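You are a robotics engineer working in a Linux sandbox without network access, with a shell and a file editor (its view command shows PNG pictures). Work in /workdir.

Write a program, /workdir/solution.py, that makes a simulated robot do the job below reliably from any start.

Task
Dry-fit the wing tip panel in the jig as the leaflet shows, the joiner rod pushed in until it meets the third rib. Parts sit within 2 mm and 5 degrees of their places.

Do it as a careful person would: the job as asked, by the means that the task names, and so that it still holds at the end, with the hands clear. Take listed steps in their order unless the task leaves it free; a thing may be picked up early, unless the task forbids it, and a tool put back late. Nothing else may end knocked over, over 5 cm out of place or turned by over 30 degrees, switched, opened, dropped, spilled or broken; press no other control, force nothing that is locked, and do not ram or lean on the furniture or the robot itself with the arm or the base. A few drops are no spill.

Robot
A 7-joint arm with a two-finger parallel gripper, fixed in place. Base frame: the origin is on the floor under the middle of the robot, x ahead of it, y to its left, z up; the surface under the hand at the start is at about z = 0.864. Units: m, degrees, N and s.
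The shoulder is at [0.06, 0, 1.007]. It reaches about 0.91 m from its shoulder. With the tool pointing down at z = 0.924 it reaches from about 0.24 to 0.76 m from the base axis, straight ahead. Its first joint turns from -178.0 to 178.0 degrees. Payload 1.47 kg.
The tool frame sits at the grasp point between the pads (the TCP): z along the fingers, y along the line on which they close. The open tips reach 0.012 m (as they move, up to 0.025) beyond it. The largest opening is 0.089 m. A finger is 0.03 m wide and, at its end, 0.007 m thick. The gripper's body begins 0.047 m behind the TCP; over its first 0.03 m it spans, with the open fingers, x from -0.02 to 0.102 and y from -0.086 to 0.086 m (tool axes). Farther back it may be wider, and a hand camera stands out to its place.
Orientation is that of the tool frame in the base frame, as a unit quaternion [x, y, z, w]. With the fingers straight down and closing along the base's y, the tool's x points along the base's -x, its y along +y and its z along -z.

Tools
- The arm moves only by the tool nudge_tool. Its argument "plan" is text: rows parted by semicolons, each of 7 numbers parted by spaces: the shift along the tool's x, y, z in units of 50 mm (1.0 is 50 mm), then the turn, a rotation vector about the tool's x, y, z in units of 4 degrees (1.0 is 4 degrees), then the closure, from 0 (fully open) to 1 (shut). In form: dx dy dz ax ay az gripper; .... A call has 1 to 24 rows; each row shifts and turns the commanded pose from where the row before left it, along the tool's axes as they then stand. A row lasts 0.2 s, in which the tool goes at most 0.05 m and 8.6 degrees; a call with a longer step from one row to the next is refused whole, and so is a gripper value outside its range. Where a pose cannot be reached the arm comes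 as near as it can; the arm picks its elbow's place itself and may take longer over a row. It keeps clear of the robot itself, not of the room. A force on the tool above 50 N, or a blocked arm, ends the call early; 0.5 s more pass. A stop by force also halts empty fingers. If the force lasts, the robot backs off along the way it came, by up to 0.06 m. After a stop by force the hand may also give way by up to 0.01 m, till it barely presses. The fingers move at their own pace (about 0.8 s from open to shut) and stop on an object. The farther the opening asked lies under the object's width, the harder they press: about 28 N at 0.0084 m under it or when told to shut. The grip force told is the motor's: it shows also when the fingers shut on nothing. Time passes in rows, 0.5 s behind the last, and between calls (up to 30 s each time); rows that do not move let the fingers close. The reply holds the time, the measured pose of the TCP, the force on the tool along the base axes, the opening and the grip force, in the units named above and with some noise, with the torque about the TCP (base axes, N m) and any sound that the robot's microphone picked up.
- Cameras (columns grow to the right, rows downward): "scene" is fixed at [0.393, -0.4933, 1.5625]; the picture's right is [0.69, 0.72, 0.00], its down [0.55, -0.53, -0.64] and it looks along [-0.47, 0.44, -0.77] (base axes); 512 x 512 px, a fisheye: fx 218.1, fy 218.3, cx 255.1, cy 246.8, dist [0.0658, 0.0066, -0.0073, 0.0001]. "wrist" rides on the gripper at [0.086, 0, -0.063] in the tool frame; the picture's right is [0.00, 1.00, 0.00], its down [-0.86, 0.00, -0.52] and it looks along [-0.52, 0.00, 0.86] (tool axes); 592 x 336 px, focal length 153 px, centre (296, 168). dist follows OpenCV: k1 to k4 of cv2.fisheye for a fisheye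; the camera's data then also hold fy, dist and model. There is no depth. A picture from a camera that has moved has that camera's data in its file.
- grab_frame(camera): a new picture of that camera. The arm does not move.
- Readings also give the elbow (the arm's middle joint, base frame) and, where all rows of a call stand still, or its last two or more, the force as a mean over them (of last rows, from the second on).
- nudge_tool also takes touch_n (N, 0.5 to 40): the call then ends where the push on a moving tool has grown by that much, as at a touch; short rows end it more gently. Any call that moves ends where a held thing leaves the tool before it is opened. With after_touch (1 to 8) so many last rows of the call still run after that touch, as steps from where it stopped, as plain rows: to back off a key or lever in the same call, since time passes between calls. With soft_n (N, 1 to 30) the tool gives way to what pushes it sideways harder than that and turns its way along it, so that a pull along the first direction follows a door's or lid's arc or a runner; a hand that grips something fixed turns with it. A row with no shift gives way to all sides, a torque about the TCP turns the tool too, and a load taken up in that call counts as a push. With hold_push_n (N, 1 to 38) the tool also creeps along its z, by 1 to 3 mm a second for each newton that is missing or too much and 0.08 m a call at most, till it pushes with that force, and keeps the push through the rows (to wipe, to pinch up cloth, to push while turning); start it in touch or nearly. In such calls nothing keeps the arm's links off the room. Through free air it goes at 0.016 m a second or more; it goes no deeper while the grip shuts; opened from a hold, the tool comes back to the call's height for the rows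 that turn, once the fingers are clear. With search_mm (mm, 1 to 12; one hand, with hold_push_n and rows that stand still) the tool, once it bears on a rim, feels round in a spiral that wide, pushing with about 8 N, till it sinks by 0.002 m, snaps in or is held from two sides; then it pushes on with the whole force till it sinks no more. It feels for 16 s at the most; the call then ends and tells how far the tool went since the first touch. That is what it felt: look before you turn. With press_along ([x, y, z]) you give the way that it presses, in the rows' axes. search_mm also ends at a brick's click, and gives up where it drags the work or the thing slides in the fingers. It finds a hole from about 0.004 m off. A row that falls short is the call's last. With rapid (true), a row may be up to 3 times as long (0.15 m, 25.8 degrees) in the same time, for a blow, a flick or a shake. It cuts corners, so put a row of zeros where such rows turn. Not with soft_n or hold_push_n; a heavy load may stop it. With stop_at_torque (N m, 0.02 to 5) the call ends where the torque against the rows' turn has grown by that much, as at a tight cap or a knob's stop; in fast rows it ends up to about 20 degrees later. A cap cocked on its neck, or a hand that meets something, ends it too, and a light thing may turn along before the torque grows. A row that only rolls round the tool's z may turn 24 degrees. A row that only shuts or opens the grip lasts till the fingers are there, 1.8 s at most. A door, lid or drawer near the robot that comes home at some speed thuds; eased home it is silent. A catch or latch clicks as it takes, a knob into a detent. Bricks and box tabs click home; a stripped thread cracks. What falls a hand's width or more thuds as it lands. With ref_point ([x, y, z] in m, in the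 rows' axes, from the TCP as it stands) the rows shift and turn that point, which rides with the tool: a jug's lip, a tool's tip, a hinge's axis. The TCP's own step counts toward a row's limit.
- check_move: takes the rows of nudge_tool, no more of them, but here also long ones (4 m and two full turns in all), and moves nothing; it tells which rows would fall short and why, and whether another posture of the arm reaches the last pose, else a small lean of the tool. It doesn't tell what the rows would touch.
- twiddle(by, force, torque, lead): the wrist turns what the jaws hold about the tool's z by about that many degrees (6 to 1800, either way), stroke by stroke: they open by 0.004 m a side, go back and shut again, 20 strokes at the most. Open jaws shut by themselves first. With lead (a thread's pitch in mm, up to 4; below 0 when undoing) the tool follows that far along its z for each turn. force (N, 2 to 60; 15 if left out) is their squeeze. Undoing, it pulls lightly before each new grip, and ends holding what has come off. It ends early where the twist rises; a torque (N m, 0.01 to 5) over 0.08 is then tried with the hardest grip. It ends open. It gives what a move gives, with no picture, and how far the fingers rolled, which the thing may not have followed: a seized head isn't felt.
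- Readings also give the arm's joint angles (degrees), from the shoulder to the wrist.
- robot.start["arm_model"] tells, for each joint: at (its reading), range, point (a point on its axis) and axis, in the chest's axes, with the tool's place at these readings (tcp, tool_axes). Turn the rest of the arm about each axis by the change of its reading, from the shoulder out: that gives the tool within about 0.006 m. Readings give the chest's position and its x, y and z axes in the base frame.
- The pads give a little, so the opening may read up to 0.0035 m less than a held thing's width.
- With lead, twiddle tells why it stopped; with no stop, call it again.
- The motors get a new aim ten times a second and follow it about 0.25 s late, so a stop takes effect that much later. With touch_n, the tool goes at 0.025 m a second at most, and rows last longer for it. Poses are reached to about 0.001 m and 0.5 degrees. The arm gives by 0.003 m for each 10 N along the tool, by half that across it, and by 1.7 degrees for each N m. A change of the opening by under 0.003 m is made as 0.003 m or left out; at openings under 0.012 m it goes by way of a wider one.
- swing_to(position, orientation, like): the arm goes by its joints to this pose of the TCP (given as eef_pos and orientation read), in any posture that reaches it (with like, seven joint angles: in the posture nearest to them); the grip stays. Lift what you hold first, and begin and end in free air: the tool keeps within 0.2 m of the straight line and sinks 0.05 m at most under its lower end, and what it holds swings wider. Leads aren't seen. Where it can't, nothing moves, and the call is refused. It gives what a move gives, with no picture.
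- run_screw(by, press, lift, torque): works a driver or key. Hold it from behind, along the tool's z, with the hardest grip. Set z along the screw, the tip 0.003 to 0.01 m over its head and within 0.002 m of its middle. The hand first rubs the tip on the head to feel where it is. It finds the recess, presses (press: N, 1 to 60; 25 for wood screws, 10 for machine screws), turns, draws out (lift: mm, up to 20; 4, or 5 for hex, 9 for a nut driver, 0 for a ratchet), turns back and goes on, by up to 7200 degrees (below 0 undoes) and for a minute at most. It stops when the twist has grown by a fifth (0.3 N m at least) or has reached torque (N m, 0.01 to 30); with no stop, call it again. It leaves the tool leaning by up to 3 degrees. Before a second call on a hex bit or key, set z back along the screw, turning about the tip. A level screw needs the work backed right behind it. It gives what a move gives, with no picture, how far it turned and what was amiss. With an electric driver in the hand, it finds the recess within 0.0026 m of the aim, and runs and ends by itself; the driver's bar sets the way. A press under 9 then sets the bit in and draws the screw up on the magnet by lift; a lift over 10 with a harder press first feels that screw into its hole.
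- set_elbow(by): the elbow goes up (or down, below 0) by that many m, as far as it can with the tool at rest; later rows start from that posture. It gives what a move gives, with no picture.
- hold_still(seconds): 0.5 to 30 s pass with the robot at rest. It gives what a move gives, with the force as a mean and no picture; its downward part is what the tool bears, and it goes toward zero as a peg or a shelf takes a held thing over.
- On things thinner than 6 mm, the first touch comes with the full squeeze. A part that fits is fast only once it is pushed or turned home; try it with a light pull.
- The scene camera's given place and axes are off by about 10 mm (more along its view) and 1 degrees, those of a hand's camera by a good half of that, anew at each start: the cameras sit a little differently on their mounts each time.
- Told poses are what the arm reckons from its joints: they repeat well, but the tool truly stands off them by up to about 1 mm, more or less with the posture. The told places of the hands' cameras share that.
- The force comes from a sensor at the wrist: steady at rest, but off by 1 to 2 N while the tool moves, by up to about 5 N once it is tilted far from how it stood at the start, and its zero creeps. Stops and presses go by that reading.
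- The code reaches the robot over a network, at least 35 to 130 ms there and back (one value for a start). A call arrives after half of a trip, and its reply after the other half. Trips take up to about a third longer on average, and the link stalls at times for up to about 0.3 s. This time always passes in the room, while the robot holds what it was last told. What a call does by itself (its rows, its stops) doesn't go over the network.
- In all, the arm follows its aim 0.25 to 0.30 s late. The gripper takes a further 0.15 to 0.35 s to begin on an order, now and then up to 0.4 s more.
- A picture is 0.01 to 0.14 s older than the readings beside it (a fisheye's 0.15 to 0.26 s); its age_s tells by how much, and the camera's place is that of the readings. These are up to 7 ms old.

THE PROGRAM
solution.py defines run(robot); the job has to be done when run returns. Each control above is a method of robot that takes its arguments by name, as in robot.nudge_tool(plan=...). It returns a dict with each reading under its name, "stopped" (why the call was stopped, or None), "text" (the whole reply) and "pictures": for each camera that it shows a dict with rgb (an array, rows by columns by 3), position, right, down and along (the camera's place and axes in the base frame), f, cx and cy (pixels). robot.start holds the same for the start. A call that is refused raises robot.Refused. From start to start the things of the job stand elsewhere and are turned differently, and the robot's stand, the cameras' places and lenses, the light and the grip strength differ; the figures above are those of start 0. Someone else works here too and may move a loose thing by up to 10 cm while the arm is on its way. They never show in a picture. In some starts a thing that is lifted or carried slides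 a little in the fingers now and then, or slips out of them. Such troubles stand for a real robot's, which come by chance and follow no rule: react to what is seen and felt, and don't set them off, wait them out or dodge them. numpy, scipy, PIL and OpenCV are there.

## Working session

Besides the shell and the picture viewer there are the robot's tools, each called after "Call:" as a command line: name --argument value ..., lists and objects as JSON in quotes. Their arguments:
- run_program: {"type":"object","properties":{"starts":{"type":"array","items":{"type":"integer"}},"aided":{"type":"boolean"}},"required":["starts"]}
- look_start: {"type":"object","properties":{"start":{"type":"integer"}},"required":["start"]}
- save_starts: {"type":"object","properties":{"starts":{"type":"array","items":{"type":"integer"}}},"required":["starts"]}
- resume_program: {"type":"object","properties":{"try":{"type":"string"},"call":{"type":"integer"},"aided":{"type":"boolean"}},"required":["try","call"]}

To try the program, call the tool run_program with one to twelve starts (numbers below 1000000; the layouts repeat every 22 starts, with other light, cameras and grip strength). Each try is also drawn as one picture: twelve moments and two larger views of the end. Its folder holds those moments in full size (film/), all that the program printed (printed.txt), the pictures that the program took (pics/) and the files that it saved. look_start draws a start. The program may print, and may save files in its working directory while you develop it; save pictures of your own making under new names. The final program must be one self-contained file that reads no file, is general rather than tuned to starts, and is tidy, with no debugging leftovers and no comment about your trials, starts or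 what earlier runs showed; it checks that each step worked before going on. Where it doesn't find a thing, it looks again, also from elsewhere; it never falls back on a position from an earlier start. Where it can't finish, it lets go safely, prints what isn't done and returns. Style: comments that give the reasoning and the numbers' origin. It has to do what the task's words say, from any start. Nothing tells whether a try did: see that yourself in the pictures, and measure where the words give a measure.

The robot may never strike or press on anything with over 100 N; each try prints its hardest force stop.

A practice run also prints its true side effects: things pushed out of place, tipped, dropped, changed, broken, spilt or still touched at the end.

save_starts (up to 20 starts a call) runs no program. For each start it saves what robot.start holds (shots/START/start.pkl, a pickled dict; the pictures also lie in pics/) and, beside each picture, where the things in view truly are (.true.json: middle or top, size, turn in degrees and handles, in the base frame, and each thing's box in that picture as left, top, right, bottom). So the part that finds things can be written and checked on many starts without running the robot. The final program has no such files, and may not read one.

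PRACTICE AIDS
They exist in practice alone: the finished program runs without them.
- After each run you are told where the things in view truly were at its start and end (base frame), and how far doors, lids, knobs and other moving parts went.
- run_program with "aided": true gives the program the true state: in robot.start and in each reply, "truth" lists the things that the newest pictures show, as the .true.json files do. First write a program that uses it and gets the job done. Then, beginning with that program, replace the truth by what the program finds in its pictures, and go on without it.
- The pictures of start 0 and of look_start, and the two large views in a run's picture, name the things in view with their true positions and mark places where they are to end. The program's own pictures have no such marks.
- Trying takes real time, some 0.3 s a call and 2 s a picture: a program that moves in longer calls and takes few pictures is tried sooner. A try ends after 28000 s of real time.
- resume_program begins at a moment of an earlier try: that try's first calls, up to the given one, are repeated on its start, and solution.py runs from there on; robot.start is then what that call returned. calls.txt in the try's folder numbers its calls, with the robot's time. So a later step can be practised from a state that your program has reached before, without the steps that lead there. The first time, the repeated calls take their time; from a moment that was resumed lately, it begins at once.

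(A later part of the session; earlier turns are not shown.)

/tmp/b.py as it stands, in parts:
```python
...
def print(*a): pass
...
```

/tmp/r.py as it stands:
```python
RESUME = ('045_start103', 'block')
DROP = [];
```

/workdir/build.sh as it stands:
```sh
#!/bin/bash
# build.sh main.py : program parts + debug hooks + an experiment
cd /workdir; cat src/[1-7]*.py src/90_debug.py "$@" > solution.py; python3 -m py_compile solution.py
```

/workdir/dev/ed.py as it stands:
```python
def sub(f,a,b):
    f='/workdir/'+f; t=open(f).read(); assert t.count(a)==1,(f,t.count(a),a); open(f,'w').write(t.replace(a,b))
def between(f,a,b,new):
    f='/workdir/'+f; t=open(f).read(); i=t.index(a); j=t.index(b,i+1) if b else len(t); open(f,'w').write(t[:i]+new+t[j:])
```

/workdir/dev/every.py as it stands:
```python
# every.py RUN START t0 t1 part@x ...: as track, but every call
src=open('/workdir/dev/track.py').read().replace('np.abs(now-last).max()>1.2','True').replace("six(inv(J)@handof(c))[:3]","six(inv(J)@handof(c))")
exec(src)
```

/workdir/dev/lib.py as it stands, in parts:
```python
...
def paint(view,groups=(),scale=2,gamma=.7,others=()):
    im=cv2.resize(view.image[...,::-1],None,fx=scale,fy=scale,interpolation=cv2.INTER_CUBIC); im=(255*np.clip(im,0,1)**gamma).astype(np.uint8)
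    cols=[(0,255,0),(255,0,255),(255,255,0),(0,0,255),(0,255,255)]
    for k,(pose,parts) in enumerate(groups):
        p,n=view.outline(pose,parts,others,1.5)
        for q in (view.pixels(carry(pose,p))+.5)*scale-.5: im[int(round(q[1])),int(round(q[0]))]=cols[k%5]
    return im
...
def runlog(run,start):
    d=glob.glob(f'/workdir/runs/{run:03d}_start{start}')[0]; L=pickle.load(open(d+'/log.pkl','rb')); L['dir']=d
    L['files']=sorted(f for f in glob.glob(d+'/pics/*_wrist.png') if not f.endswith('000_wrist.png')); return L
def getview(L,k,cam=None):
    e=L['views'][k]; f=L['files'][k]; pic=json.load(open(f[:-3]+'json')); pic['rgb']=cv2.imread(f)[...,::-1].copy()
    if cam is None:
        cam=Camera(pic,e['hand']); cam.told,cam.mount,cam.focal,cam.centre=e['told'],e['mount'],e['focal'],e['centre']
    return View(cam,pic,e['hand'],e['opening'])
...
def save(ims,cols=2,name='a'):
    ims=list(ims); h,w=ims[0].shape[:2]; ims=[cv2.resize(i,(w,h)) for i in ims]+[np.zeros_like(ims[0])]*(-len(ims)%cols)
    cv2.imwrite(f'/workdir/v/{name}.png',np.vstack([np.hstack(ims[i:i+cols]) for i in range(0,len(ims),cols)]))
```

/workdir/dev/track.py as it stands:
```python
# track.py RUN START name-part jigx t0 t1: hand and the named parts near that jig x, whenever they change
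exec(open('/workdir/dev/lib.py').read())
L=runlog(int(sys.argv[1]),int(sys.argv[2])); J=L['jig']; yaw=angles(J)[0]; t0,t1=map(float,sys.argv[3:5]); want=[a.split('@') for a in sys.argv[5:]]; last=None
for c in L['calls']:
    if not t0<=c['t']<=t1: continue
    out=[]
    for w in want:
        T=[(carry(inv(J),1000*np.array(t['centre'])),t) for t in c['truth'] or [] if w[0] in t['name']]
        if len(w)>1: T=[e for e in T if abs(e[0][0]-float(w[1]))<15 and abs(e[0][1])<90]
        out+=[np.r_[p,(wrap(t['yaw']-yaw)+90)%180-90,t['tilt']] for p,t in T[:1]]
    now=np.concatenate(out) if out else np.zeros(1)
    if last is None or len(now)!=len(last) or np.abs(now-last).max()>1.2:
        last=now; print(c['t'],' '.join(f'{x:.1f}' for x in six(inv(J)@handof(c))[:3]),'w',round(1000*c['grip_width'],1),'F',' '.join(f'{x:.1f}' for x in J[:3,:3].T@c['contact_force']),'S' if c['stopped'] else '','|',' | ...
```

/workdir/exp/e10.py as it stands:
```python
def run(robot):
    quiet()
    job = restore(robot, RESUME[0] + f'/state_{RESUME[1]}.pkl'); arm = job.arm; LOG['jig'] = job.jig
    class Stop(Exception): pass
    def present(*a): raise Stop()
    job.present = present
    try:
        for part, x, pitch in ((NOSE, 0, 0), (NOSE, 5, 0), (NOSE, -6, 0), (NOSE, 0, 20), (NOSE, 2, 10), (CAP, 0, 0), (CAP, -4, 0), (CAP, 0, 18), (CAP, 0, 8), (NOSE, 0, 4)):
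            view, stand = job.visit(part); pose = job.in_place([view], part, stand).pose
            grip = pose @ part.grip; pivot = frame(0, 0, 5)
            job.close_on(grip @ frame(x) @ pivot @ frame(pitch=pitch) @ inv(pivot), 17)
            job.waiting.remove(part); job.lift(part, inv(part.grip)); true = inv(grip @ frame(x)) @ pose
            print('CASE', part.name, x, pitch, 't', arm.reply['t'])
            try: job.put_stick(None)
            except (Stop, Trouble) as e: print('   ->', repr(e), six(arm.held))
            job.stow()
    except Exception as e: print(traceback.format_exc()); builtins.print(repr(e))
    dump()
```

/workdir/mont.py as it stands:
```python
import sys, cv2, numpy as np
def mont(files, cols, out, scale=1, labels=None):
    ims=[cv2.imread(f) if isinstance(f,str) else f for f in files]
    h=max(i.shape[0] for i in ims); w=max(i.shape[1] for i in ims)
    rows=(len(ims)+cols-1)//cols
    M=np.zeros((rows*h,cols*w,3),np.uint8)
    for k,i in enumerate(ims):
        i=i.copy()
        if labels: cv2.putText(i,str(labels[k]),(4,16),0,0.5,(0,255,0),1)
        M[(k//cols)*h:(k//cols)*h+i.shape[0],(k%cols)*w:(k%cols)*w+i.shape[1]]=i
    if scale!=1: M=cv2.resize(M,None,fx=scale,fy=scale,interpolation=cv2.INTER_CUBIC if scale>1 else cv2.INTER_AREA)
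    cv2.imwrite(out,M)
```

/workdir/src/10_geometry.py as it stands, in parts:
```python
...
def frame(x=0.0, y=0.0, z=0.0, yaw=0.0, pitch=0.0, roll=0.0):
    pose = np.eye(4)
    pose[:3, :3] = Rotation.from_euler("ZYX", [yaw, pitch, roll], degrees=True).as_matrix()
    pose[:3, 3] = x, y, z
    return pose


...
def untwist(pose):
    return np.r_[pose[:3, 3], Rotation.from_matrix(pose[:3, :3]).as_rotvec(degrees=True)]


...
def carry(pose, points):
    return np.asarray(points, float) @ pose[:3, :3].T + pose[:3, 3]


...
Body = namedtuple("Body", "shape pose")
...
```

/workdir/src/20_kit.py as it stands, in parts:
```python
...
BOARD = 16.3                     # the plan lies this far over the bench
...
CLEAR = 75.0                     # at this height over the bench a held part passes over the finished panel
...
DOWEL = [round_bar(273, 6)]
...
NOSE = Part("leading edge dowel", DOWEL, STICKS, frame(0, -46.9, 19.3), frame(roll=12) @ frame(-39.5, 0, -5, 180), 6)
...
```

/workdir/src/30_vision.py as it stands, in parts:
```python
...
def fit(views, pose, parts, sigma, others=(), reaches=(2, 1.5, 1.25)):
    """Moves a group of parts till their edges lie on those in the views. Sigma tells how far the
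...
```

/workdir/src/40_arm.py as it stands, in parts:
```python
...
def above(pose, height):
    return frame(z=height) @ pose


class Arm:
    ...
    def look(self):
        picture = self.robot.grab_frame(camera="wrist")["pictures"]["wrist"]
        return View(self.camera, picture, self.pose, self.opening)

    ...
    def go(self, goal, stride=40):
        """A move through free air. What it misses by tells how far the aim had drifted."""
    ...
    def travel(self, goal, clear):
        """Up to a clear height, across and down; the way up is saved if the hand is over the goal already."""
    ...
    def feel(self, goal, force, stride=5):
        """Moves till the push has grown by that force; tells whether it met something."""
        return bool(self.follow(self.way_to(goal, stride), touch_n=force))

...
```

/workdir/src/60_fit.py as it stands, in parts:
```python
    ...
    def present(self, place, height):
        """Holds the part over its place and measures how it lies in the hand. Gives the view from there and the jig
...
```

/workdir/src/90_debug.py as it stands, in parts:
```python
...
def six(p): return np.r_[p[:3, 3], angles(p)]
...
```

Call:
resume_program --try "045_start103" --call 664 --aided true

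```text
start 103: the program ran to its end; ended at 1235 s after 142 calls; force stops 0; side effects: none; picture: runs/050_start103/film.png
truly, at the start (base frame, m): slotted main spar middle [0.237, 0.378, 0.884], turned -44.0 degrees; notched trailing edge middle [0.261, 0.402, 0.886], turned -44.0 degrees; bored root rib middle [0.515, 0.133, 0.886], turned -61.0 degrees; bored root rib middle [0.474, 0.207, 0.886], turned -61.0 degrees; outer rib middle [0.461, 0.231, 0.886], turned -61.0 degrees; outer rib middle [0.488, 0.182, 0.886], turned -61.0 degrees; outer rib middle [0.502, 0.158, 0.886], turned -61.0 degrees; outer rib middle [0.529, 0.109, 0.886], turned -61.0 degrees; slotted tip block middle [0.174, 0.71, 0.877], turned -123.0 degrees; leading edge dowel middle [0.204, 0.344, 0.883], turned -44.0 degrees; square top spar middle [0.221, 0.361, 0.883], turned -44.0 degrees; carbon joiner rod middle [0.038, 0.619, 0.884], turned -20.0 degrees; stick rest middle [0.236, 0.376, 0.873], turned -44.0 degrees
truly, at the end (base frame, m): slotted main spar middle [0.35, 0.463, 0.889], turned -45.0 degrees; notched trailing edge middle [0.425, 0.539, 0.884], turned -45.0 degrees; bored root rib middle [0.314, 0.534, 0.893], turned -45.0 degrees; bored root rib middle [0.279, 0.57, 0.893], turned -45.0 degrees; outer rib middle [0.35, 0.499, 0.893], turned -45.0 degrees; outer rib middle [0.385, 0.463, 0.893], turned -45.0 degrees; outer rib middle [0.42, 0.428, 0.893], turned -45.0 degrees; outer rib middle [0.456, 0.393, 0.893], turned -45.0 degrees; slotted tip block middle [0.461, 0.382, 0.893], turned -45.0 degrees; leading edge dowel middle [0.198, 0.336, 0.878], turned -38.0 degrees; square top spar middle [0.232, 0.364, 0.885], turned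 -55.0 degrees; carbon joiner rod middle [0.038, 0.619, 0.884], turned -20.0 degrees; stick rest middle [0.236, 0.377, 0.873], turned -46.0 degrees; joiner rest middle [0.039, 0.62, 0.873], turned -20.0 degrees; rib holder middle [0.492, 0.17, 0.872], turned -61.0 degrees
Dropped('the top spar slipped out of the fingers')
```

```bash
cd /workdir; grep -v elbow runs/050_start103/notes.txt | cut -c1-150 | head -90
```

```text
leading edge dowel stand [ 0.56  0.42 -0.24  0.14 -0.11  0.24] 0.65
   part [ 0.99 -0.42 -0.27 -0.44  0.17  0.  ] 0.62
   grip 5.7 [ 1.  -0.3 -0.2] [-0.61  0.09 -0.13  0.22  0.08 -0.09]
CASE leading edge dowel 0 0 t 1069.1
   aslant 1.38 1.33 -0.33
   -> Stop() [-38.17  -0.     5.   180.     0.   -12.  ]
    down True -0.9 [-0.15  0.26 -0.9  -0.06 -0.1   0.13] [ 0.99 -0.15 -0.1 ]
leading edge dowel stand [-0.47  0.4  -0.23  0.04 -0.08  0.33] 0.63
   part [ 0.27  0.13 -0.44 -0.12  0.34  0.  ] 0.51
   grip 5.7 [ 0.6 -0.6 -0.4] [ 0.43  0.14  0.31  0.11  0.02 -0.04]
CASE leading edge dowel 5 0 t 1095.4
   aslant 0.83 0.7 0.2
   -> Stop() [-38.8  -0.    5.  180.    0.  -12. ]
    down True -1.0 [-0.5   0.4  -0.99 -0.07 -0.11  0.23] [1.13 0.13 0.4 ]
leading edge dowel stand [-0.2   0.97 -0.08  0.1  -0.14  0.38] 0.66
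   part [ 6.9  -0.36 -0.34 -0.3   0.39  0.  ] 0.62
   grip 5.7 [ 0.6  0.  -0.2] [ 0.26 -0.11 -0.61  0.04  0.11  0.16]
CASE leading edge dowel -6 0 t 1123.3
   aslant 3.39 2.89 -0.45
   -> Stop() [-36.61  -0.     5.   180.     0.   -12.  ]
    down True -0.4 [-0.37  0.37 -0.44 -0.15  0.1   0.15] [ 0.36  0.21 -0.4 ]
leading edge dowel stand [-0.08  0.29 -0.29 -0.09 -0.08  0.32] 0.65
   part [-2.35  0.18 -0.42 -0.2   0.25  0.  ] 0.54
   grip 6.0 [ 0.4 -0.2 -0.6] [ 0.66 -0.2   0.01  0.04  0.16  0.01]
CASE leading edge dowel 0 20 t 1150.9
   aslant -2.31 -2.9 -2.01
   -> Stop() [-42.4  -0.    5.  180.    0.  -12. ]
    down True 11.4 [ 0.01  0.11 11.41  0.01  0.04  0.19] [ 0.29  0.28 -0.2 ]
      sweep [0.  1.5 0.  0.  0.  0. ] [] [ 0.36  0.35 -0.5 ]
    down True 9.6 [0.23 0.74 9.61 0.01 0.04 0.19] [ 0.63 -0.22 -0.4 ]
      sweep [0. 0. 0. 0. 0. 1.] [] [ 0.57 -0.01 -0.2 ]
    down True 6.3 [-0.3   0.04  6.33  0.07 -0.39 -0.21] [ 0.43  0.28 -0.1 ]
      sweep [0.  2.5 0.  0.  0.  0. ] [] [ 0.64  0.21 -0.5 ]
    down True 3.3 [ 0.07  0.41  3.33  0.22  0.17 -0.16] [ 0.29  0.28 -0.5 ]
leading edge dowel stand [-0.07 -0.87 -0.51 -1.02 -0.03 -0.11] 0.42
   part [-4.3   0.82 -0.14  0.71 -0.2   0.  ] 0.6
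   grip 6.0 [ 0.1 -0.4 -0.2] [-0.08 -0.25  0.03  0.14  0.03  0.01]
CASE leading edge dowel 2 10 t 1195.8
   aslant -0.75 -1.66 -1.86
   -> Stop() [-41.16  -0.     5.   180.     0.   -12.  ]
    down True 19.6 [ 0.3   0.3  19.6  -0.02 -0.09  0.01] [ 0.64  0.08 -0.2 ]
      sweep [0.  1.5 0.  0.  0.  0. ] [] [ 0.42  0.   -0.5 ]
    down True 17.6 [ 0.16  0.72 17.6  -0.02 -0.09  0.01] [ 0.57  0.   -0.5 ]
      sweep [0. 0. 0. 0. 0. 1.] [] [ 0.28  0.28 -0.8 ]
    down True 16.7 [ 0.02  0.9  16.69 -0.02 -0.07 -0.14] [ 0.28  0.43 -0.4 ]
      sweep [0.  2.5 0.  0.  0.  0. ] [] [ 0.78 -0.21 -0.4 ]
    down True 15.1 [ 0.02  0.76 15.09 -0.02 -0.07 -0.14] [ 0.85  0.29 -0.4 ]
top spar stand [-0.02 -0.71 -0.09 -0.34  0.06 -0.13] 0.45
   part [ 2.5   0.5  -0.01 -0.03  0.02 -0.  ] 0.15
   grip 17.9 [ 0.2 -0.4  0.2] [ 0.34  0.2   9.24 -0.11  0.15  0.06]
Traceback (most recent call last):
  File "solution.py", line 1752, in run
    job.waiting.remove(part); job.lift(part, inv(part.grip)); true = inv(grip @ frame(x)) @ pose
                              ~~~~~~~~^^^^^^^^^^^^^^^^^^^^^^
  File "solution.py", line 965, in lift
    arm.go(leaning(above(arm.aim, 25)), 8)
    ~~~~~~^^^^^^^^^^^^^^^^^^^^^^^^^^^^^^^^
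  File "solution.py", line 692, in go
    stopped = self.follow(self.way_to(goal, stride))
  File "solution.py", line 686, in follow
    self.check_hold()
    ~~~~~~~~~~~~~~~^^
  File "solution.py", line 653, in check_hold
    raise Dropped(part, self.pose @ held)
<run_path>.Dropped: the top spar slipped out of the fingers
```

```bash
cd /workdir; cat > /tmp/a.py <<'EOF'
exec(open('/workdir/dev/lib.py').read())
L=runlog(50,103); print(len(L['files']),len(L['views']))
L['files']=L['files'][-len(L['views']):]
ims=[]
for k in (1,3,5,7,9):
    v=getview(L,k); im=paint(v,[(v.hand,[Body(DOWEL,inv(NOSE.grip))])],scale=3,gamma=.8); ims.append(im[:750,700:1080])
save(ims,5)
EOF
python3 /tmp/a.py; python3 dev/every.py 50 103 1090 1200 dowel | grep -E " -8[78]\.[0-9] 5[89]" | cut -c1-160
```

```text
11 11
1124.8 -37.7 -87.6 58.1 171.9 0.2 0.2 w 5.7 F 0.8 0.2 -0.7  | -5.1 -91.7 63.7 -8.0 25.0
1153.3 -39.0 -87.8 59.0 172.1 0.0 -0.3 w 6.0 F 0.6 0.4 -0.4  | -1.6 -92.4 51.7 -8.0 31.0
1154.2 -38.9 -87.9 58.8 172.1 -0.1 -0.1 w 6.0 F 0.6 0.4 -0.5  | -1.6 -92.4 50.7 -8.0 31.0
1198.0 -38.6 -88.5 59.6 172.2 -0.2 -0.3 w 6.0 F 0.3 0.0 -0.7  | 4.0 -93.8 57.7 -8.0 26.0
```

View /workdir/v/a.png

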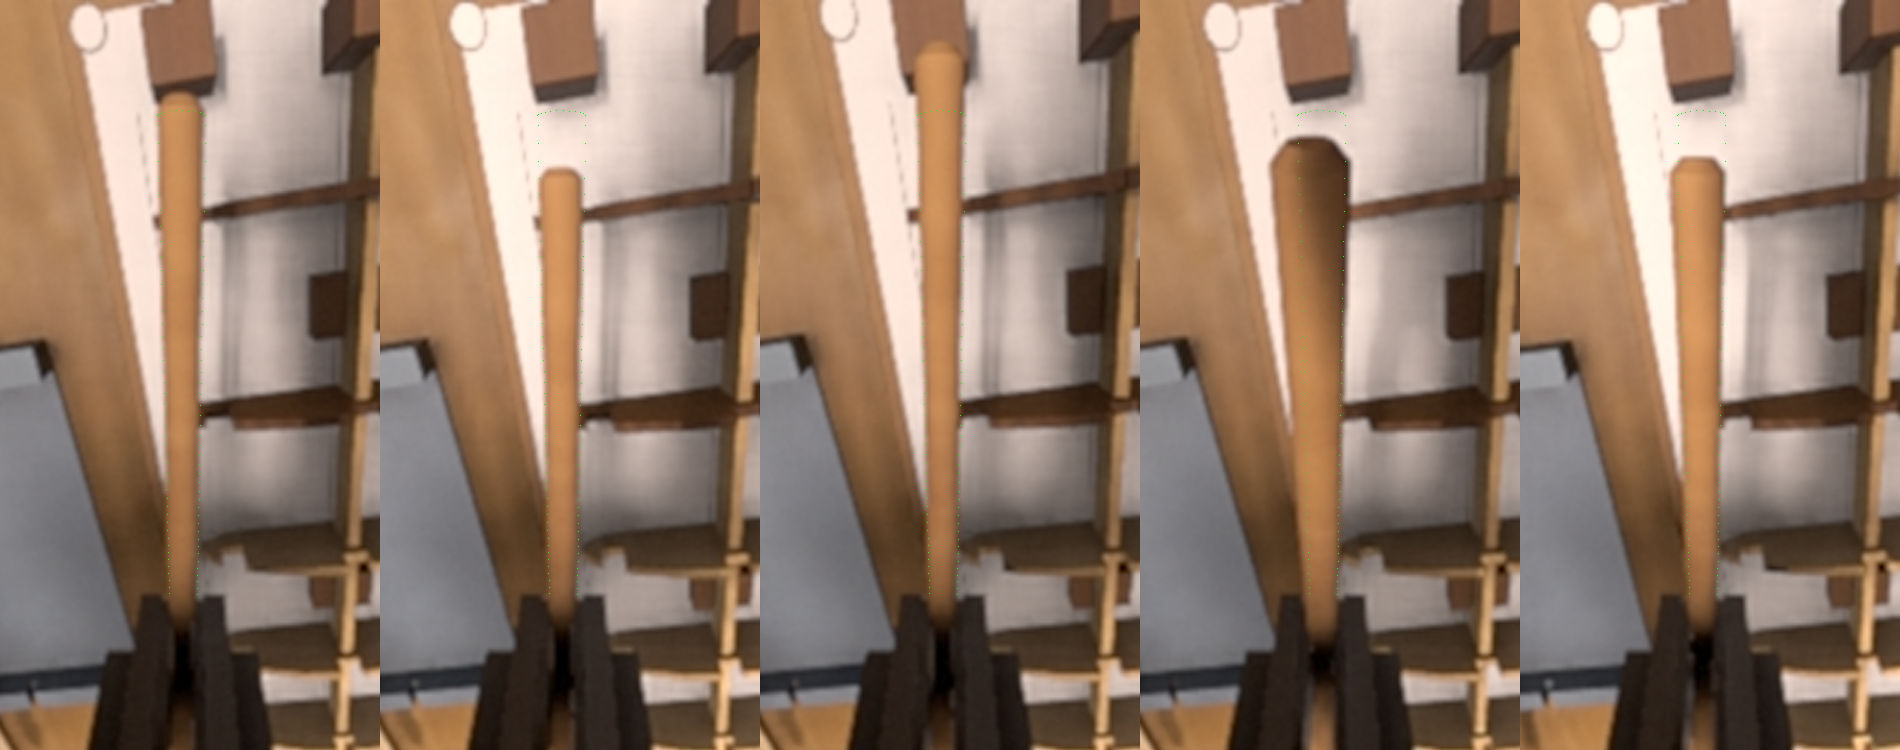

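```bash
cd /workdir; cat > /tmp/e.py <<'EOF'
exec(open('/workdir/dev/ed.py').read())
f='src/60_fit.py'
between(f,'''        arm, body = self.arm, [Body(self.arm.part.shape, self.arm.held)]
''','''        goal = self.present(place, 22)[1] @ place
''','''        arm, margin = self.arm, self.jig @ frame(-46, -92, 1, 180)
        # A stick that has tipped in the fingers would rock a rib out of its notch. So it is first brought down over
        # the plan's free margin, which levels it. There its end also shows, as it does not against the wooden bench.
        arm.travel(above(margin, CLEAR - BOARD), self.bench + CLEAR)
        arm.feel(margin, 8, 10)
        print('   margin', bool(arm.reply['stopped']), six(inv(margin) @ arm.pose), arm.force)  #D
        arm.go(above(margin, 12), 6)
        view = arm.look()
        seen = fit([view], view.hand, [Body(arm.part.shape, arm.held)], (5, 0, 0, 0, 0, 0), reaches=(24, 12, 5, 2))
        print('   slid', untwist(inv(view.hand) @ seen.pose)[0])  #D
        arm.held = inv(view.hand) @ seen.pose @ arm.held
''')
EOF
python3 /tmp/e.py; sed -i 's/((NOSE, 0, 0), (NOSE, 5, 0).*(NOSE, 0, 4))/((NOSE, 0, 0), (NOSE, 7, 0), (NOSE, -7, 0), (NOSE, 0, 20), (NOSE, 2, 10), (CAP, 0, 0), (CAP, -5, 0), (CAP, 0, 18), (CAP, 5, 8))/' exp/e10.py; ./build.sh /tmp/r.py exp/e10.py
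```

```text
(no output)
```

Call:
resume_program --try "045_start103" --call 664 --aided true

```text
start 103: the program ran to its end; ended at 1205 s after 75 calls; force stops 0; side effects: none; picture: runs/051_start103/film.png
truly, at the start (base frame, m): slotted main spar middle [0.237, 0.378, 0.884], turned -44.0 degrees; notched trailing edge middle [0.261, 0.402, 0.886], turned -44.0 degrees; bored root rib middle [0.515, 0.133, 0.886], turned -61.0 degrees; bored root rib middle [0.474, 0.207, 0.886], turned -61.0 degrees; outer rib middle [0.461, 0.231, 0.886], turned -61.0 degrees; outer rib middle [0.488, 0.182, 0.886], turned -61.0 degrees; outer rib middle [0.502, 0.158, 0.886], turned -61.0 degrees; outer rib middle [0.529, 0.109, 0.886], turned -61.0 degrees; slotted tip block middle [0.174, 0.71, 0.877], turned -123.0 degrees; leading edge dowel middle [0.204, 0.344, 0.883], turned -44.0 degrees; square top spar middle [0.221, 0.361, 0.883], turned -44.0 degrees; carbon joiner rod middle [0.038, 0.619, 0.884], turned -20.0 degrees; stick rest middle [0.236, 0.376, 0.873], turned -44.0 degrees
truly, at the end (base frame, m): slotted main spar middle [0.35, 0.463, 0.889], turned -45.0 degrees; notched trailing edge middle [0.425, 0.539, 0.884], turned -45.0 degrees; bored root rib middle [0.314, 0.534, 0.893], turned -45.0 degrees; bored root rib middle [0.279, 0.57, 0.893], turned -45.0 degrees; outer rib middle [0.35, 0.499, 0.893], turned -45.0 degrees; outer rib middle [0.385, 0.463, 0.893], turned -45.0 degrees; outer rib middle [0.42, 0.428, 0.893], turned -45.0 degrees; outer rib middle [0.456, 0.393, 0.893], turned -45.0 degrees; slotted tip block middle [0.461, 0.382, 0.893], turned -45.0 degrees; leading edge dowel middle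 [0.21, 0.34, 0.88], turned -44.0 degrees; square top spar middle [0.296, 0.224, 0.867], turned 72.0 degrees; carbon joiner rod middle [0.038, 0.619, 0.884], turned -20.0 degrees; stick rest middle [0.245, 0.384, 0.873], turned -35.0 degrees; joiner rest middle [0.039, 0.62, 0.873], turned -20.0 degrees; rib holder middle [0.492, 0.17, 0.872], turned -61.0 degrees
Trouble('the stick rest is nowhere to be seen')
```

```bash
cd /workdir; grep -v elbow runs/051_start103/notes.txt | cut -c1-150 | head -90; cat > /tmp/a.py <<'EOF'
exec(open('/workdir/dev/lib.py').read())
L=runlog(51,103); J=L['jig']
ims=[]
for k in range(1,len(L['views']),2):
    v=getview(L,k); im=paint(v,[],scale=2,gamma=.8); ims.append(im[:500,490:700])
    n='dowel' if k<10 else 'top spar'
    print([carry(inv(v.hand),1000*np.array(t['centre'])) for t in L['views'][k]['truth'] if n in t['name']])
save(ims,9)
EOF
python3 /tmp/a.py
```

```text
leading edge dowel stand [ 0.52  0.48 -0.35  0.14 -0.11  0.26] 0.65
   part [ 0.85 -0.47 -0.23 -0.47  0.12  0.  ] 0.61
   grip 5.7 [ 0.8 -0.3 -0.1] [-0.15 -0.11 -0.08  0.25  0.07 -0.09]
CASE leading edge dowel 0 0 t 1069.2
   margin False [ 0.27 -0.08 -0.7  -0.01 -0.09 -0.21] [ 0.7  0.  -0.5]
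   slid 0.78
   -> Stop() [-38.72  -0.     5.   180.     0.   -12.  ]
    down True -0.9 [ 0.34 -0.3  -0.9  -0.13 -0.26  0.26] [ 0.92  0.2  -0.1 ]
leading edge dowel stand [-0.33  0.67  0.17  0.12  0.08  0.19] 0.65
   part [-2.75 -0.62 -0.23 -0.23  0.16  0.  ] 0.54
   grip 5.7 [ 0.5 -0.1 -0.2] [-0.08  0.54 -0.45 -0.2   0.24  0.13]
CASE leading edge dowel 7 0 t 1098.5
   margin False [-0.22 -0.19 -0.5   0.09  0.06 -0.15] [ 0.3 -0.1  0.5]
   slid -4.49
   -> Stop() [ -43.99   -0.      5.   -180.     -0.    -12.  ]
    down True 0.7 [ 0.35  0.11  0.74 -0.21 -0.02 -0.09] [ 0.57 -0.01 -0.1 ]
leading edge dowel stand [ 4.39  3.44  1.59  2.87 -0.08  0.13] 0.23
   spotted stick rest [0.1  0.11 0.22 0.26 0.38 0.4 ]
   spotted stick rest [0.1  0.11 0.14 0.14 0.4  0.47]
   spotted stick rest [0.13 0.14 0.21 0.34]
   spotted stick rest [0.13 0.13 0.16 0.23 0.26 0.56]
   spotted stick rest [0.22 0.27]
   spotted stick rest [0.24 0.24]
   spotted stick rest [0.13 0.14 0.16 0.19 0.36 0.48]
   spotted stick rest [0.09 0.1  0.11 0.12 0.44 0.47]
   spotted stick rest [0.06 0.09]
leading edge dowel stand [-0.34  1.15 -0.04  0.6   0.13 -0.02] 0.36
Traceback (most recent call last):
  File "solution.py", line 1749, in run
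    view, stand = job.visit(part); pose = job.in_place([view], part, stand).pose
                  ~~~~~~~~~^^^^^^
  File "solution.py", line 929, in visit
    raise Trouble(f"the {part.stand.name} is nowhere to be seen")
<run_path>.Trouble: the stick rest is nowhere to be seen

[array([-37.99,  -0.88,   5.01])]
[array([-49.17,  -0.7 ,   3.26])]
[array([   4.15,    8.86, -153.36])]
[array([-158.14,  229.97, -154.01])]
[array([-316.94, -117.52, -133.1 ])]
[array([-142.03, -208.77, -166.74])]
[array([-468.28, -261.5 , -141.27])]
```

View /workdir/v/a.png

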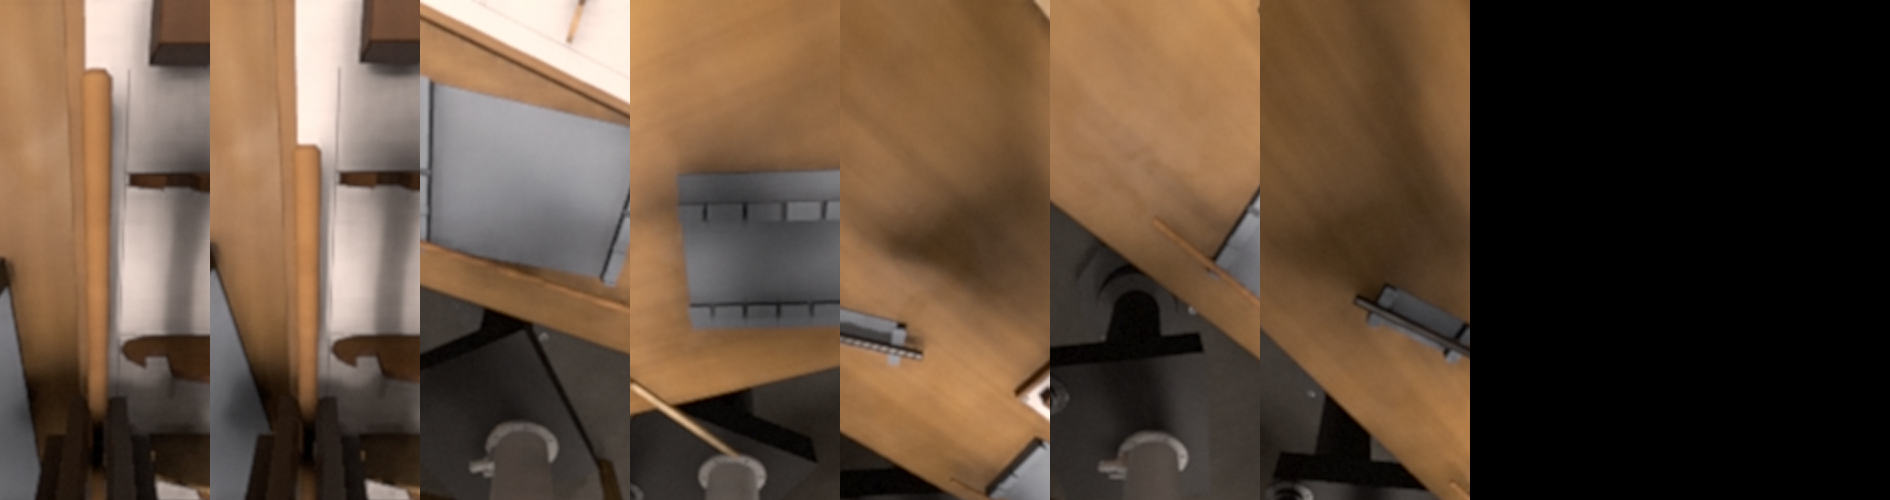

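```bash
cd /workdir; wc -l src/*.py; cat src/10_geometry.py src/20_kit.py
```

```text
  158 src/10_geometry.py
   91 src/20_kit.py
  319 src/30_vision.py
  195 src/40_arm.py
  248 src/50_job.py
  329 src/55_recover.py
  293 src/60_fit.py
   50 src/70_run.py
   55 src/90_debug.py
 1738 total
"""Dry-fits a model wing's tip panel in its jig, in the order of the leaflet.

Lengths are in mm and angles in degrees; a pose is a 4 x 4 matrix with its z axis up.
"""
from collections import namedtuple
from contextlib import suppress
from functools import cached_property
from itertools import product

import cv2
import numpy as np
from numpy.linalg import inv, norm
from scipy.spatial.transform import Rotation


class Trouble(Exception):
    """A step did not work out; the text says what was seen or felt."""


class Dropped(Exception):
    """A part has left the fingers; pose tells where it was when that was noticed."""

    def __init__(self, part, pose):
        super().__init__(f"the {part.name} slipped out of the fingers")
        self.pose = pose


# ---------------------------------------------------------------- poses

def frame(x=0.0, y=0.0, z=0.0, yaw=0.0, pitch=0.0, roll=0.0):
    pose = np.eye(4)
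    pose[:3, :3] = Rotation.from_euler("ZYX", [yaw, pitch, roll], degrees=True).as_matrix()
    pose[:3, 3] = x, y, z
    return pose


def twist(six):
    """The pose for a shift and a rotation vector."""
    pose = np.eye(4)
    pose[:3, :3] = Rotation.from_rotvec(six[3:], degrees=True).as_matrix()
    pose[:3, 3] = six[:3]
    return pose


def untwist(pose):
    return np.r_[pose[:3, 3], Rotation.from_matrix(pose[:3, :3]).as_rotvec(degrees=True)]


def between(start, end, share):
    return start @ twist(share * untwist(inv(start) @ end))


def carry(pose, points):
    return np.asarray(points, float) @ pose[:3, :3].T + pose[:3, 3]


def angles(pose):
    """Yaw, pitch and roll, as frame takes them."""
    return Rotation.from_matrix(pose[:3, :3]).as_euler("ZYX", degrees=True)


def level(pose, z=None):
    """The same place and heading without any tilt."""
    return frame(pose[0, 3], pose[1, 3], pose[2, 3] if z is None else z, angles(pose)[0])


def wrap(angle):
    return (angle + 180) % 360 - 180


# ---------------------------------------------------------------- solids

class Prism:
    """An outline drawn out along one axis. The outline is given in the two axes that follow
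    that one (y z, z x or x y); the far cap may slope along the outline's second axis."""

    def __init__(self, outline, axis, low, high, slope=0.0):
        flat = np.array(outline, float)
        after = np.roll(flat, -1, axis=0)
        if np.sum(flat[:, 0] * after[:, 1] - flat[:, 1] * after[:, 0]) < 0:
            flat = flat[::-1]
        self.outline, self.low, self.high, self.slope = flat, low, high, slope
        self.sides = np.roll(flat, -1, axis=0) - flat
        self.order = [(axis + 1) % 3, (axis + 2) % 3, axis]

        count = len(flat)
        near = np.c_[flat, np.full(count, low)]
        far = np.c_[flat, high + slope * flat[:, 1]]
        out = np.c_[self.sides[:, 1], -self.sides[:, 0], np.zeros(count)]
        out /= norm(out, axis=1, keepdims=True)
        under, over = np.tile([0, 0, -1.0], (count, 1)), np.tile([0, -slope, 1.0], (count, 1))
        # An edge is its two ends and the normals of the two faces that meet in it.
        edges = np.vstack([np.stack([near, np.roll(near, -1, axis=0), out, under], axis=1),
                           np.stack([far, np.roll(far, -1, axis=0), out, over], axis=1),
                           np.stack([near, far, out, np.roll(out, 1, axis=0)], axis=1)])
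        self.edges = edges[..., np.argsort(self.order)]
        self.bounds = np.array([near.min(axis=0), far.max(axis=0)])

    def blocks(self, starts, ways):
        """Which of these rays pass through the solid."""
        starts, ways = starts[:, self.order], ways[:, self.order] + 1e-12
        spans = (self.bounds[:, None] - starts) / ways
        near = np.flatnonzero(np.maximum(spans.min(axis=0).max(axis=1), 0) < spans.max(axis=0).min(axis=1))
        blocked = np.zeros(len(starts), bool)
        if len(near):
            start, way = starts[near, None], ways[near, None]
            gap = self.outline - start[..., :2]
            across = way[..., 0] * self.sides[:, 1] - way[..., 1] * self.sides[:, 0] + 1e-12
            run = (gap[..., 0] * self.sides[:, 1] - gap[..., 1] * self.sides[:, 0]) / across
            share = (gap[..., 0] * way[..., 1] - gap[..., 1] * way[..., 0]) / across
            wall = (share >= 0) & (share < 1)
            hit = start + run[..., None] * way
            between = (hit[..., 2] > self.low) & (hit[..., 2] < self.high + self.slope * hit[..., 1])
            blocked[near] = (wall & between & (run > 0)).any(axis=1)
            # A cap is met inside the outline if an odd number of walls lies beyond that point.
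            for height, slope in ((self.low, 0.0), (self.high, self.slope)):
                cap = (height + slope * start[..., 1] - start[..., 2]) / (way[..., 2] - slope * way[..., 1])
                blocked[near] |= (cap[:, 0] > 0) & ((wall & (run > cap)).sum(axis=1) % 2 == 1)
        return blocked


def box(x0, x1, y0, y1, z0, z1):
    return Prism([(x0, y0), (x1, y0), (x1, y1), (x0, y1)], 2, z0, z1)


def round_bar(length, diameter):
    turn = np.radians(np.arange(0, 360, 15))
    return Prism(diameter / 2 * np.c_[np.cos(turn), np.sin(turn)], 0, -length / 2, length / 2)


def points_on(shape):
    """Points along all edges, at most 3 mm apart."""
    edges = np.vstack([prism.edges for prism in shape])
    return np.vstack([np.linspace(start, end, int(norm(end - start) / 3) + 2) for start, end in edges[:, :2]])


def core_of(shape):
    """The frame in the middle of a shape, with x along its length."""
    low, high = points_on(shape).min(axis=0), points_on(shape).max(axis=0)
    return frame(*(low + high) / 2, 90 * np.argmax(high - low))


def size_of(shape):
    """Length, width and height."""
    return np.ptp(carry(inv(core_of(shape)), points_on(shape)), axis=0)


DEBUG = []  #D
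# A shape is a list of prisms; a body is a shape at a pose.
Body = namedtuple("Body", "shape pose")


def alone(shape):
    return [Body(shape, np.eye(4))]


def placed(pose, bodies):
    return [Body(body.shape, pose @ body.pose) for body in bodies]


# ---------------------------------------------------------------- the kit
# All sizes were measured in close pictures of the parts. The jig's frame has its origin in the
# middle of the plan, x from root to tip and y from the leading to the trailing edge.

BENCH_Z = 864.0                  # the task's figure; the fingertips feel for the true height
BOARD = 16.3                     # the plan lies this far over the bench
FRONT_EDGE = -100.0              # of the board under the plan
LEDGE = 140.0                    # from here back, the ledge that bears the leaflet may overhang the bench
CLEAR = 75.0                     # at this height over the bench a held part passes over the finished panel
STATIONS = (-125, -75, -25, 25, 75, 125)
SPAR_Y = -35.0
RIB_Y = -10.0                    # a rib's middle; its slot is 25 ahead of that
BORE = (-11.0, 12.3)             # y and z of the holes for the rod


def clamp_jaw(x, side):
    section = [(1.8, 0), (11, 0), (11, 8.8), (3.3, 8.8), (1.8, 6.8)]
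    return Prism([(SPAR_Y + side * y, z) for y, z in section], 0, x - 8, x + 8)


JIG = [box(-165, 165, -95, 95, -0.01, 0),
       box(-159.3, -148.1, -42.8, -27.2, 0, 25.7), box(-159.3, -148.1, -80.8, -67.2, 0, 17.7),
       box(-159.3, -148.1, 63.1, 79, 0, 4.5),
       box(148.1, 159.3, 29.1, 79, 0, 4.5), box(148.1, 159.3, -64.9, -23, 0, 9.7)]
for _x in (-100, 0, 100):
    JIG += [clamp_jaw(_x, 1), clamp_jaw(_x, -1),
            box(_x - 8, _x + 8, 52.1, 58.6, 0, 3.4), box(_x - 15, _x + 15, 85.6, 94.8, 0, 4.4)]
BUILDING_BOARD = [box(-170, 170, FRONT_EDGE, 100, -BOARD, -0.3)]


def notched(depth_from, depth_to):
    """The six notches along one side of a 295 mm stick, as (x, depth) corners."""
    corners = [(-147.5, depth_from)]
    for x in STATIONS:
        corners += [(x - 1.8, depth_from), (x - 1.8, depth_to), (x + 1.8, depth_to), (x + 1.8, depth_from)]
    return corners + [(147.5, depth_from)]


# Flat parts have their origin in the middle of the underside, round ones on the axis.
SPAR = [Prism([(z, x) for x, z in notched(18, 9)] + [(0, 147.5), (0, -147.5)], 1, -1.5, 1.5)]
TRAILING_EDGE = [Prism(notched(-13, -6.3) + [(147.5, 13), (-147.5, 13)], 2, 0, 4.5, slope=-7 / 26)]
TOP_SPAR = [box(-136.5, 136.5, -3, 3, 0, 6)]
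DOWEL = [round_bar(273, 6)]
ROD = [round_bar(130, 10)]

_CHIN = [(-45, 0), (-57, 0.6), (-66, 1.5), (-72.5, 4.6), (-75, 8.9), (-72.5, 12.6), (-67.4, 17)]
_CHEEK = [(-60.6, 20.5), (-55, 22.7), (-47, 24.8), (-38, 26.2), (-28.3, 26.9)]
_BACK = [(-21.7, 27), (-10, 26.4), (0, 25.2), (15, 22.6), (30, 19), (45, 14.8), (60, 10.2)]
RIB = [Prism(_CHIN + [(-67.4, 10.5), (-60.6, 10.5)] + _CHEEK + [(-28.3, 21), (-21.7, 21)] + _BACK
             + [(75, 5), (75, 0), (-23.3, 0), (-23.3, 9), (-26.7, 9), (-26.7, 0)], 0, -1.5, 1.5)]
# The tip block has the ribs' outline and origin, without the notches and the end of the tail.
TIP_BLOCK = [Prism(_CHIN + _CHEEK + _BACK + [(68, 7.8), (68, 0), (-23.1, 0), (-23.1, 18.5), (-26.9, 18.5), (-26.9, 0)],
                   0, -10, 10)]

# The three grey-blue stands, each with its origin on the bench.
RIB_HOLDER = [box(-90, 90, -64.6, 59.4, 0, 7.7), box(-90, 90, -51, -39, 7.7, 16), box(-90, 90, 29, 41, 7.7, 16)]
STICK_REST = [box(-80, 80, -54, 50, 0, 3), box(-80, -70, -54, 50, 3, 17.6), box(70, 80, -54, 50, 3, 17.6)]
_FORK = [(-17.3, 3), (17.3, 3), (17.3, 18), (5.5, 18), (5.5, 14.6), (-5.5, 14.6), (-5.5, 18), (-17.3, 18)]
ROD_REST = [box(-45.3, 45.3, -17.3, 17.3, 0, 3), Prism(_FORK, 0, -45.3, -35.3), Prism(_FORK, 0, 35.3, 45.3)]

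# A stand: its shape, the room that it takes with its parts, the size and height of the patch of colour
# that it makes from above, and how it may be turned against that patch. The tip block lies on the
# bare bench and is its own patch.
Stand = namedtuple("Stand", "name shape extent patch height yaws")
STICKS = Stand("stick rest", STICK_REST, (300, 115), (160, 90), 10, (0, 180))
RIBS = Stand("rib holder", RIB_HOLDER, (185, 155), (175, 120), 10, (0, 180))
JOINER = Stand("joiner rest", ROD_REST, (135, 40), (90, 35), 8, (0,))
BARE = Stand("tip block", [], (25, 155), (140, 20), 20, (90, 270))
STANDS = [STICKS, RIBS, JOINER, BARE]

# A part: where it lies on its stand, the hand's pose on it, its width between the fingers, and how much
# wider they open for it.
Part = namedtuple("Part", "name shape stand stored grip width play", defaults=[11])
# Sticks are taken 50 mm from the jig's middle, where neither clamps nor ribs are in the way.
MAIN_SPAR = Part("main spar", SPAR, STICKS, frame(0, 0, 10.8), frame(-50, 0, 9.5, 180), 3)
EDGE = Part("trailing edge", TRAILING_EDGE, STICKS, frame(0, 33.9, 17.6), frame(50, 0, -1.2, 180), 26)
NOSE = Part("leading edge dowel", DOWEL, STICKS, frame(0, -46.9, 19.3), frame(roll=12) @ frame(-39.5, 0, -5, 180), 6)
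CAP = Part("top spar", TOP_SPAR, STICKS, frame(0, -23.9, 16.2), frame(-39.5, 0, -1, 180), 6)
# Ribs are taken just behind the slot, with the hand leaning 10 degrees to reach the root stations.
HELD_RIBS = [Part(f"rib {slot + 1} of the holder", RIB, RIBS, frame(28 * slot - 70, 0, 8.2),
                  frame(0, 0, 6, 90, -10), 3) for slot in range(6)]
# The block ends up against the last rib, so the fingers may take its crown only.
BLOCK = Part("tip block", TIP_BLOCK, BARE, frame(), frame(0, -22, 20.5, 90), 20, 16)
# The rod is taken behind the fork of its rest, which lets it pass both bores in one grip.
JOINER_ROD = Part("joiner rod", ROD, JOINER, frame(0, 0, 19.6), frame(-63, 0, -5), 10)
PARTS = [MAIN_SPAR, EDGE, *HELD_RIBS, BLOCK, NOSE, CAP, JOINER_ROD]

# Ways to move a part in search of its seat: along the jig, across it and round the upright.
ALONG, ACROSS, ROUND = np.eye(6)[[0, 1, 5]]
```

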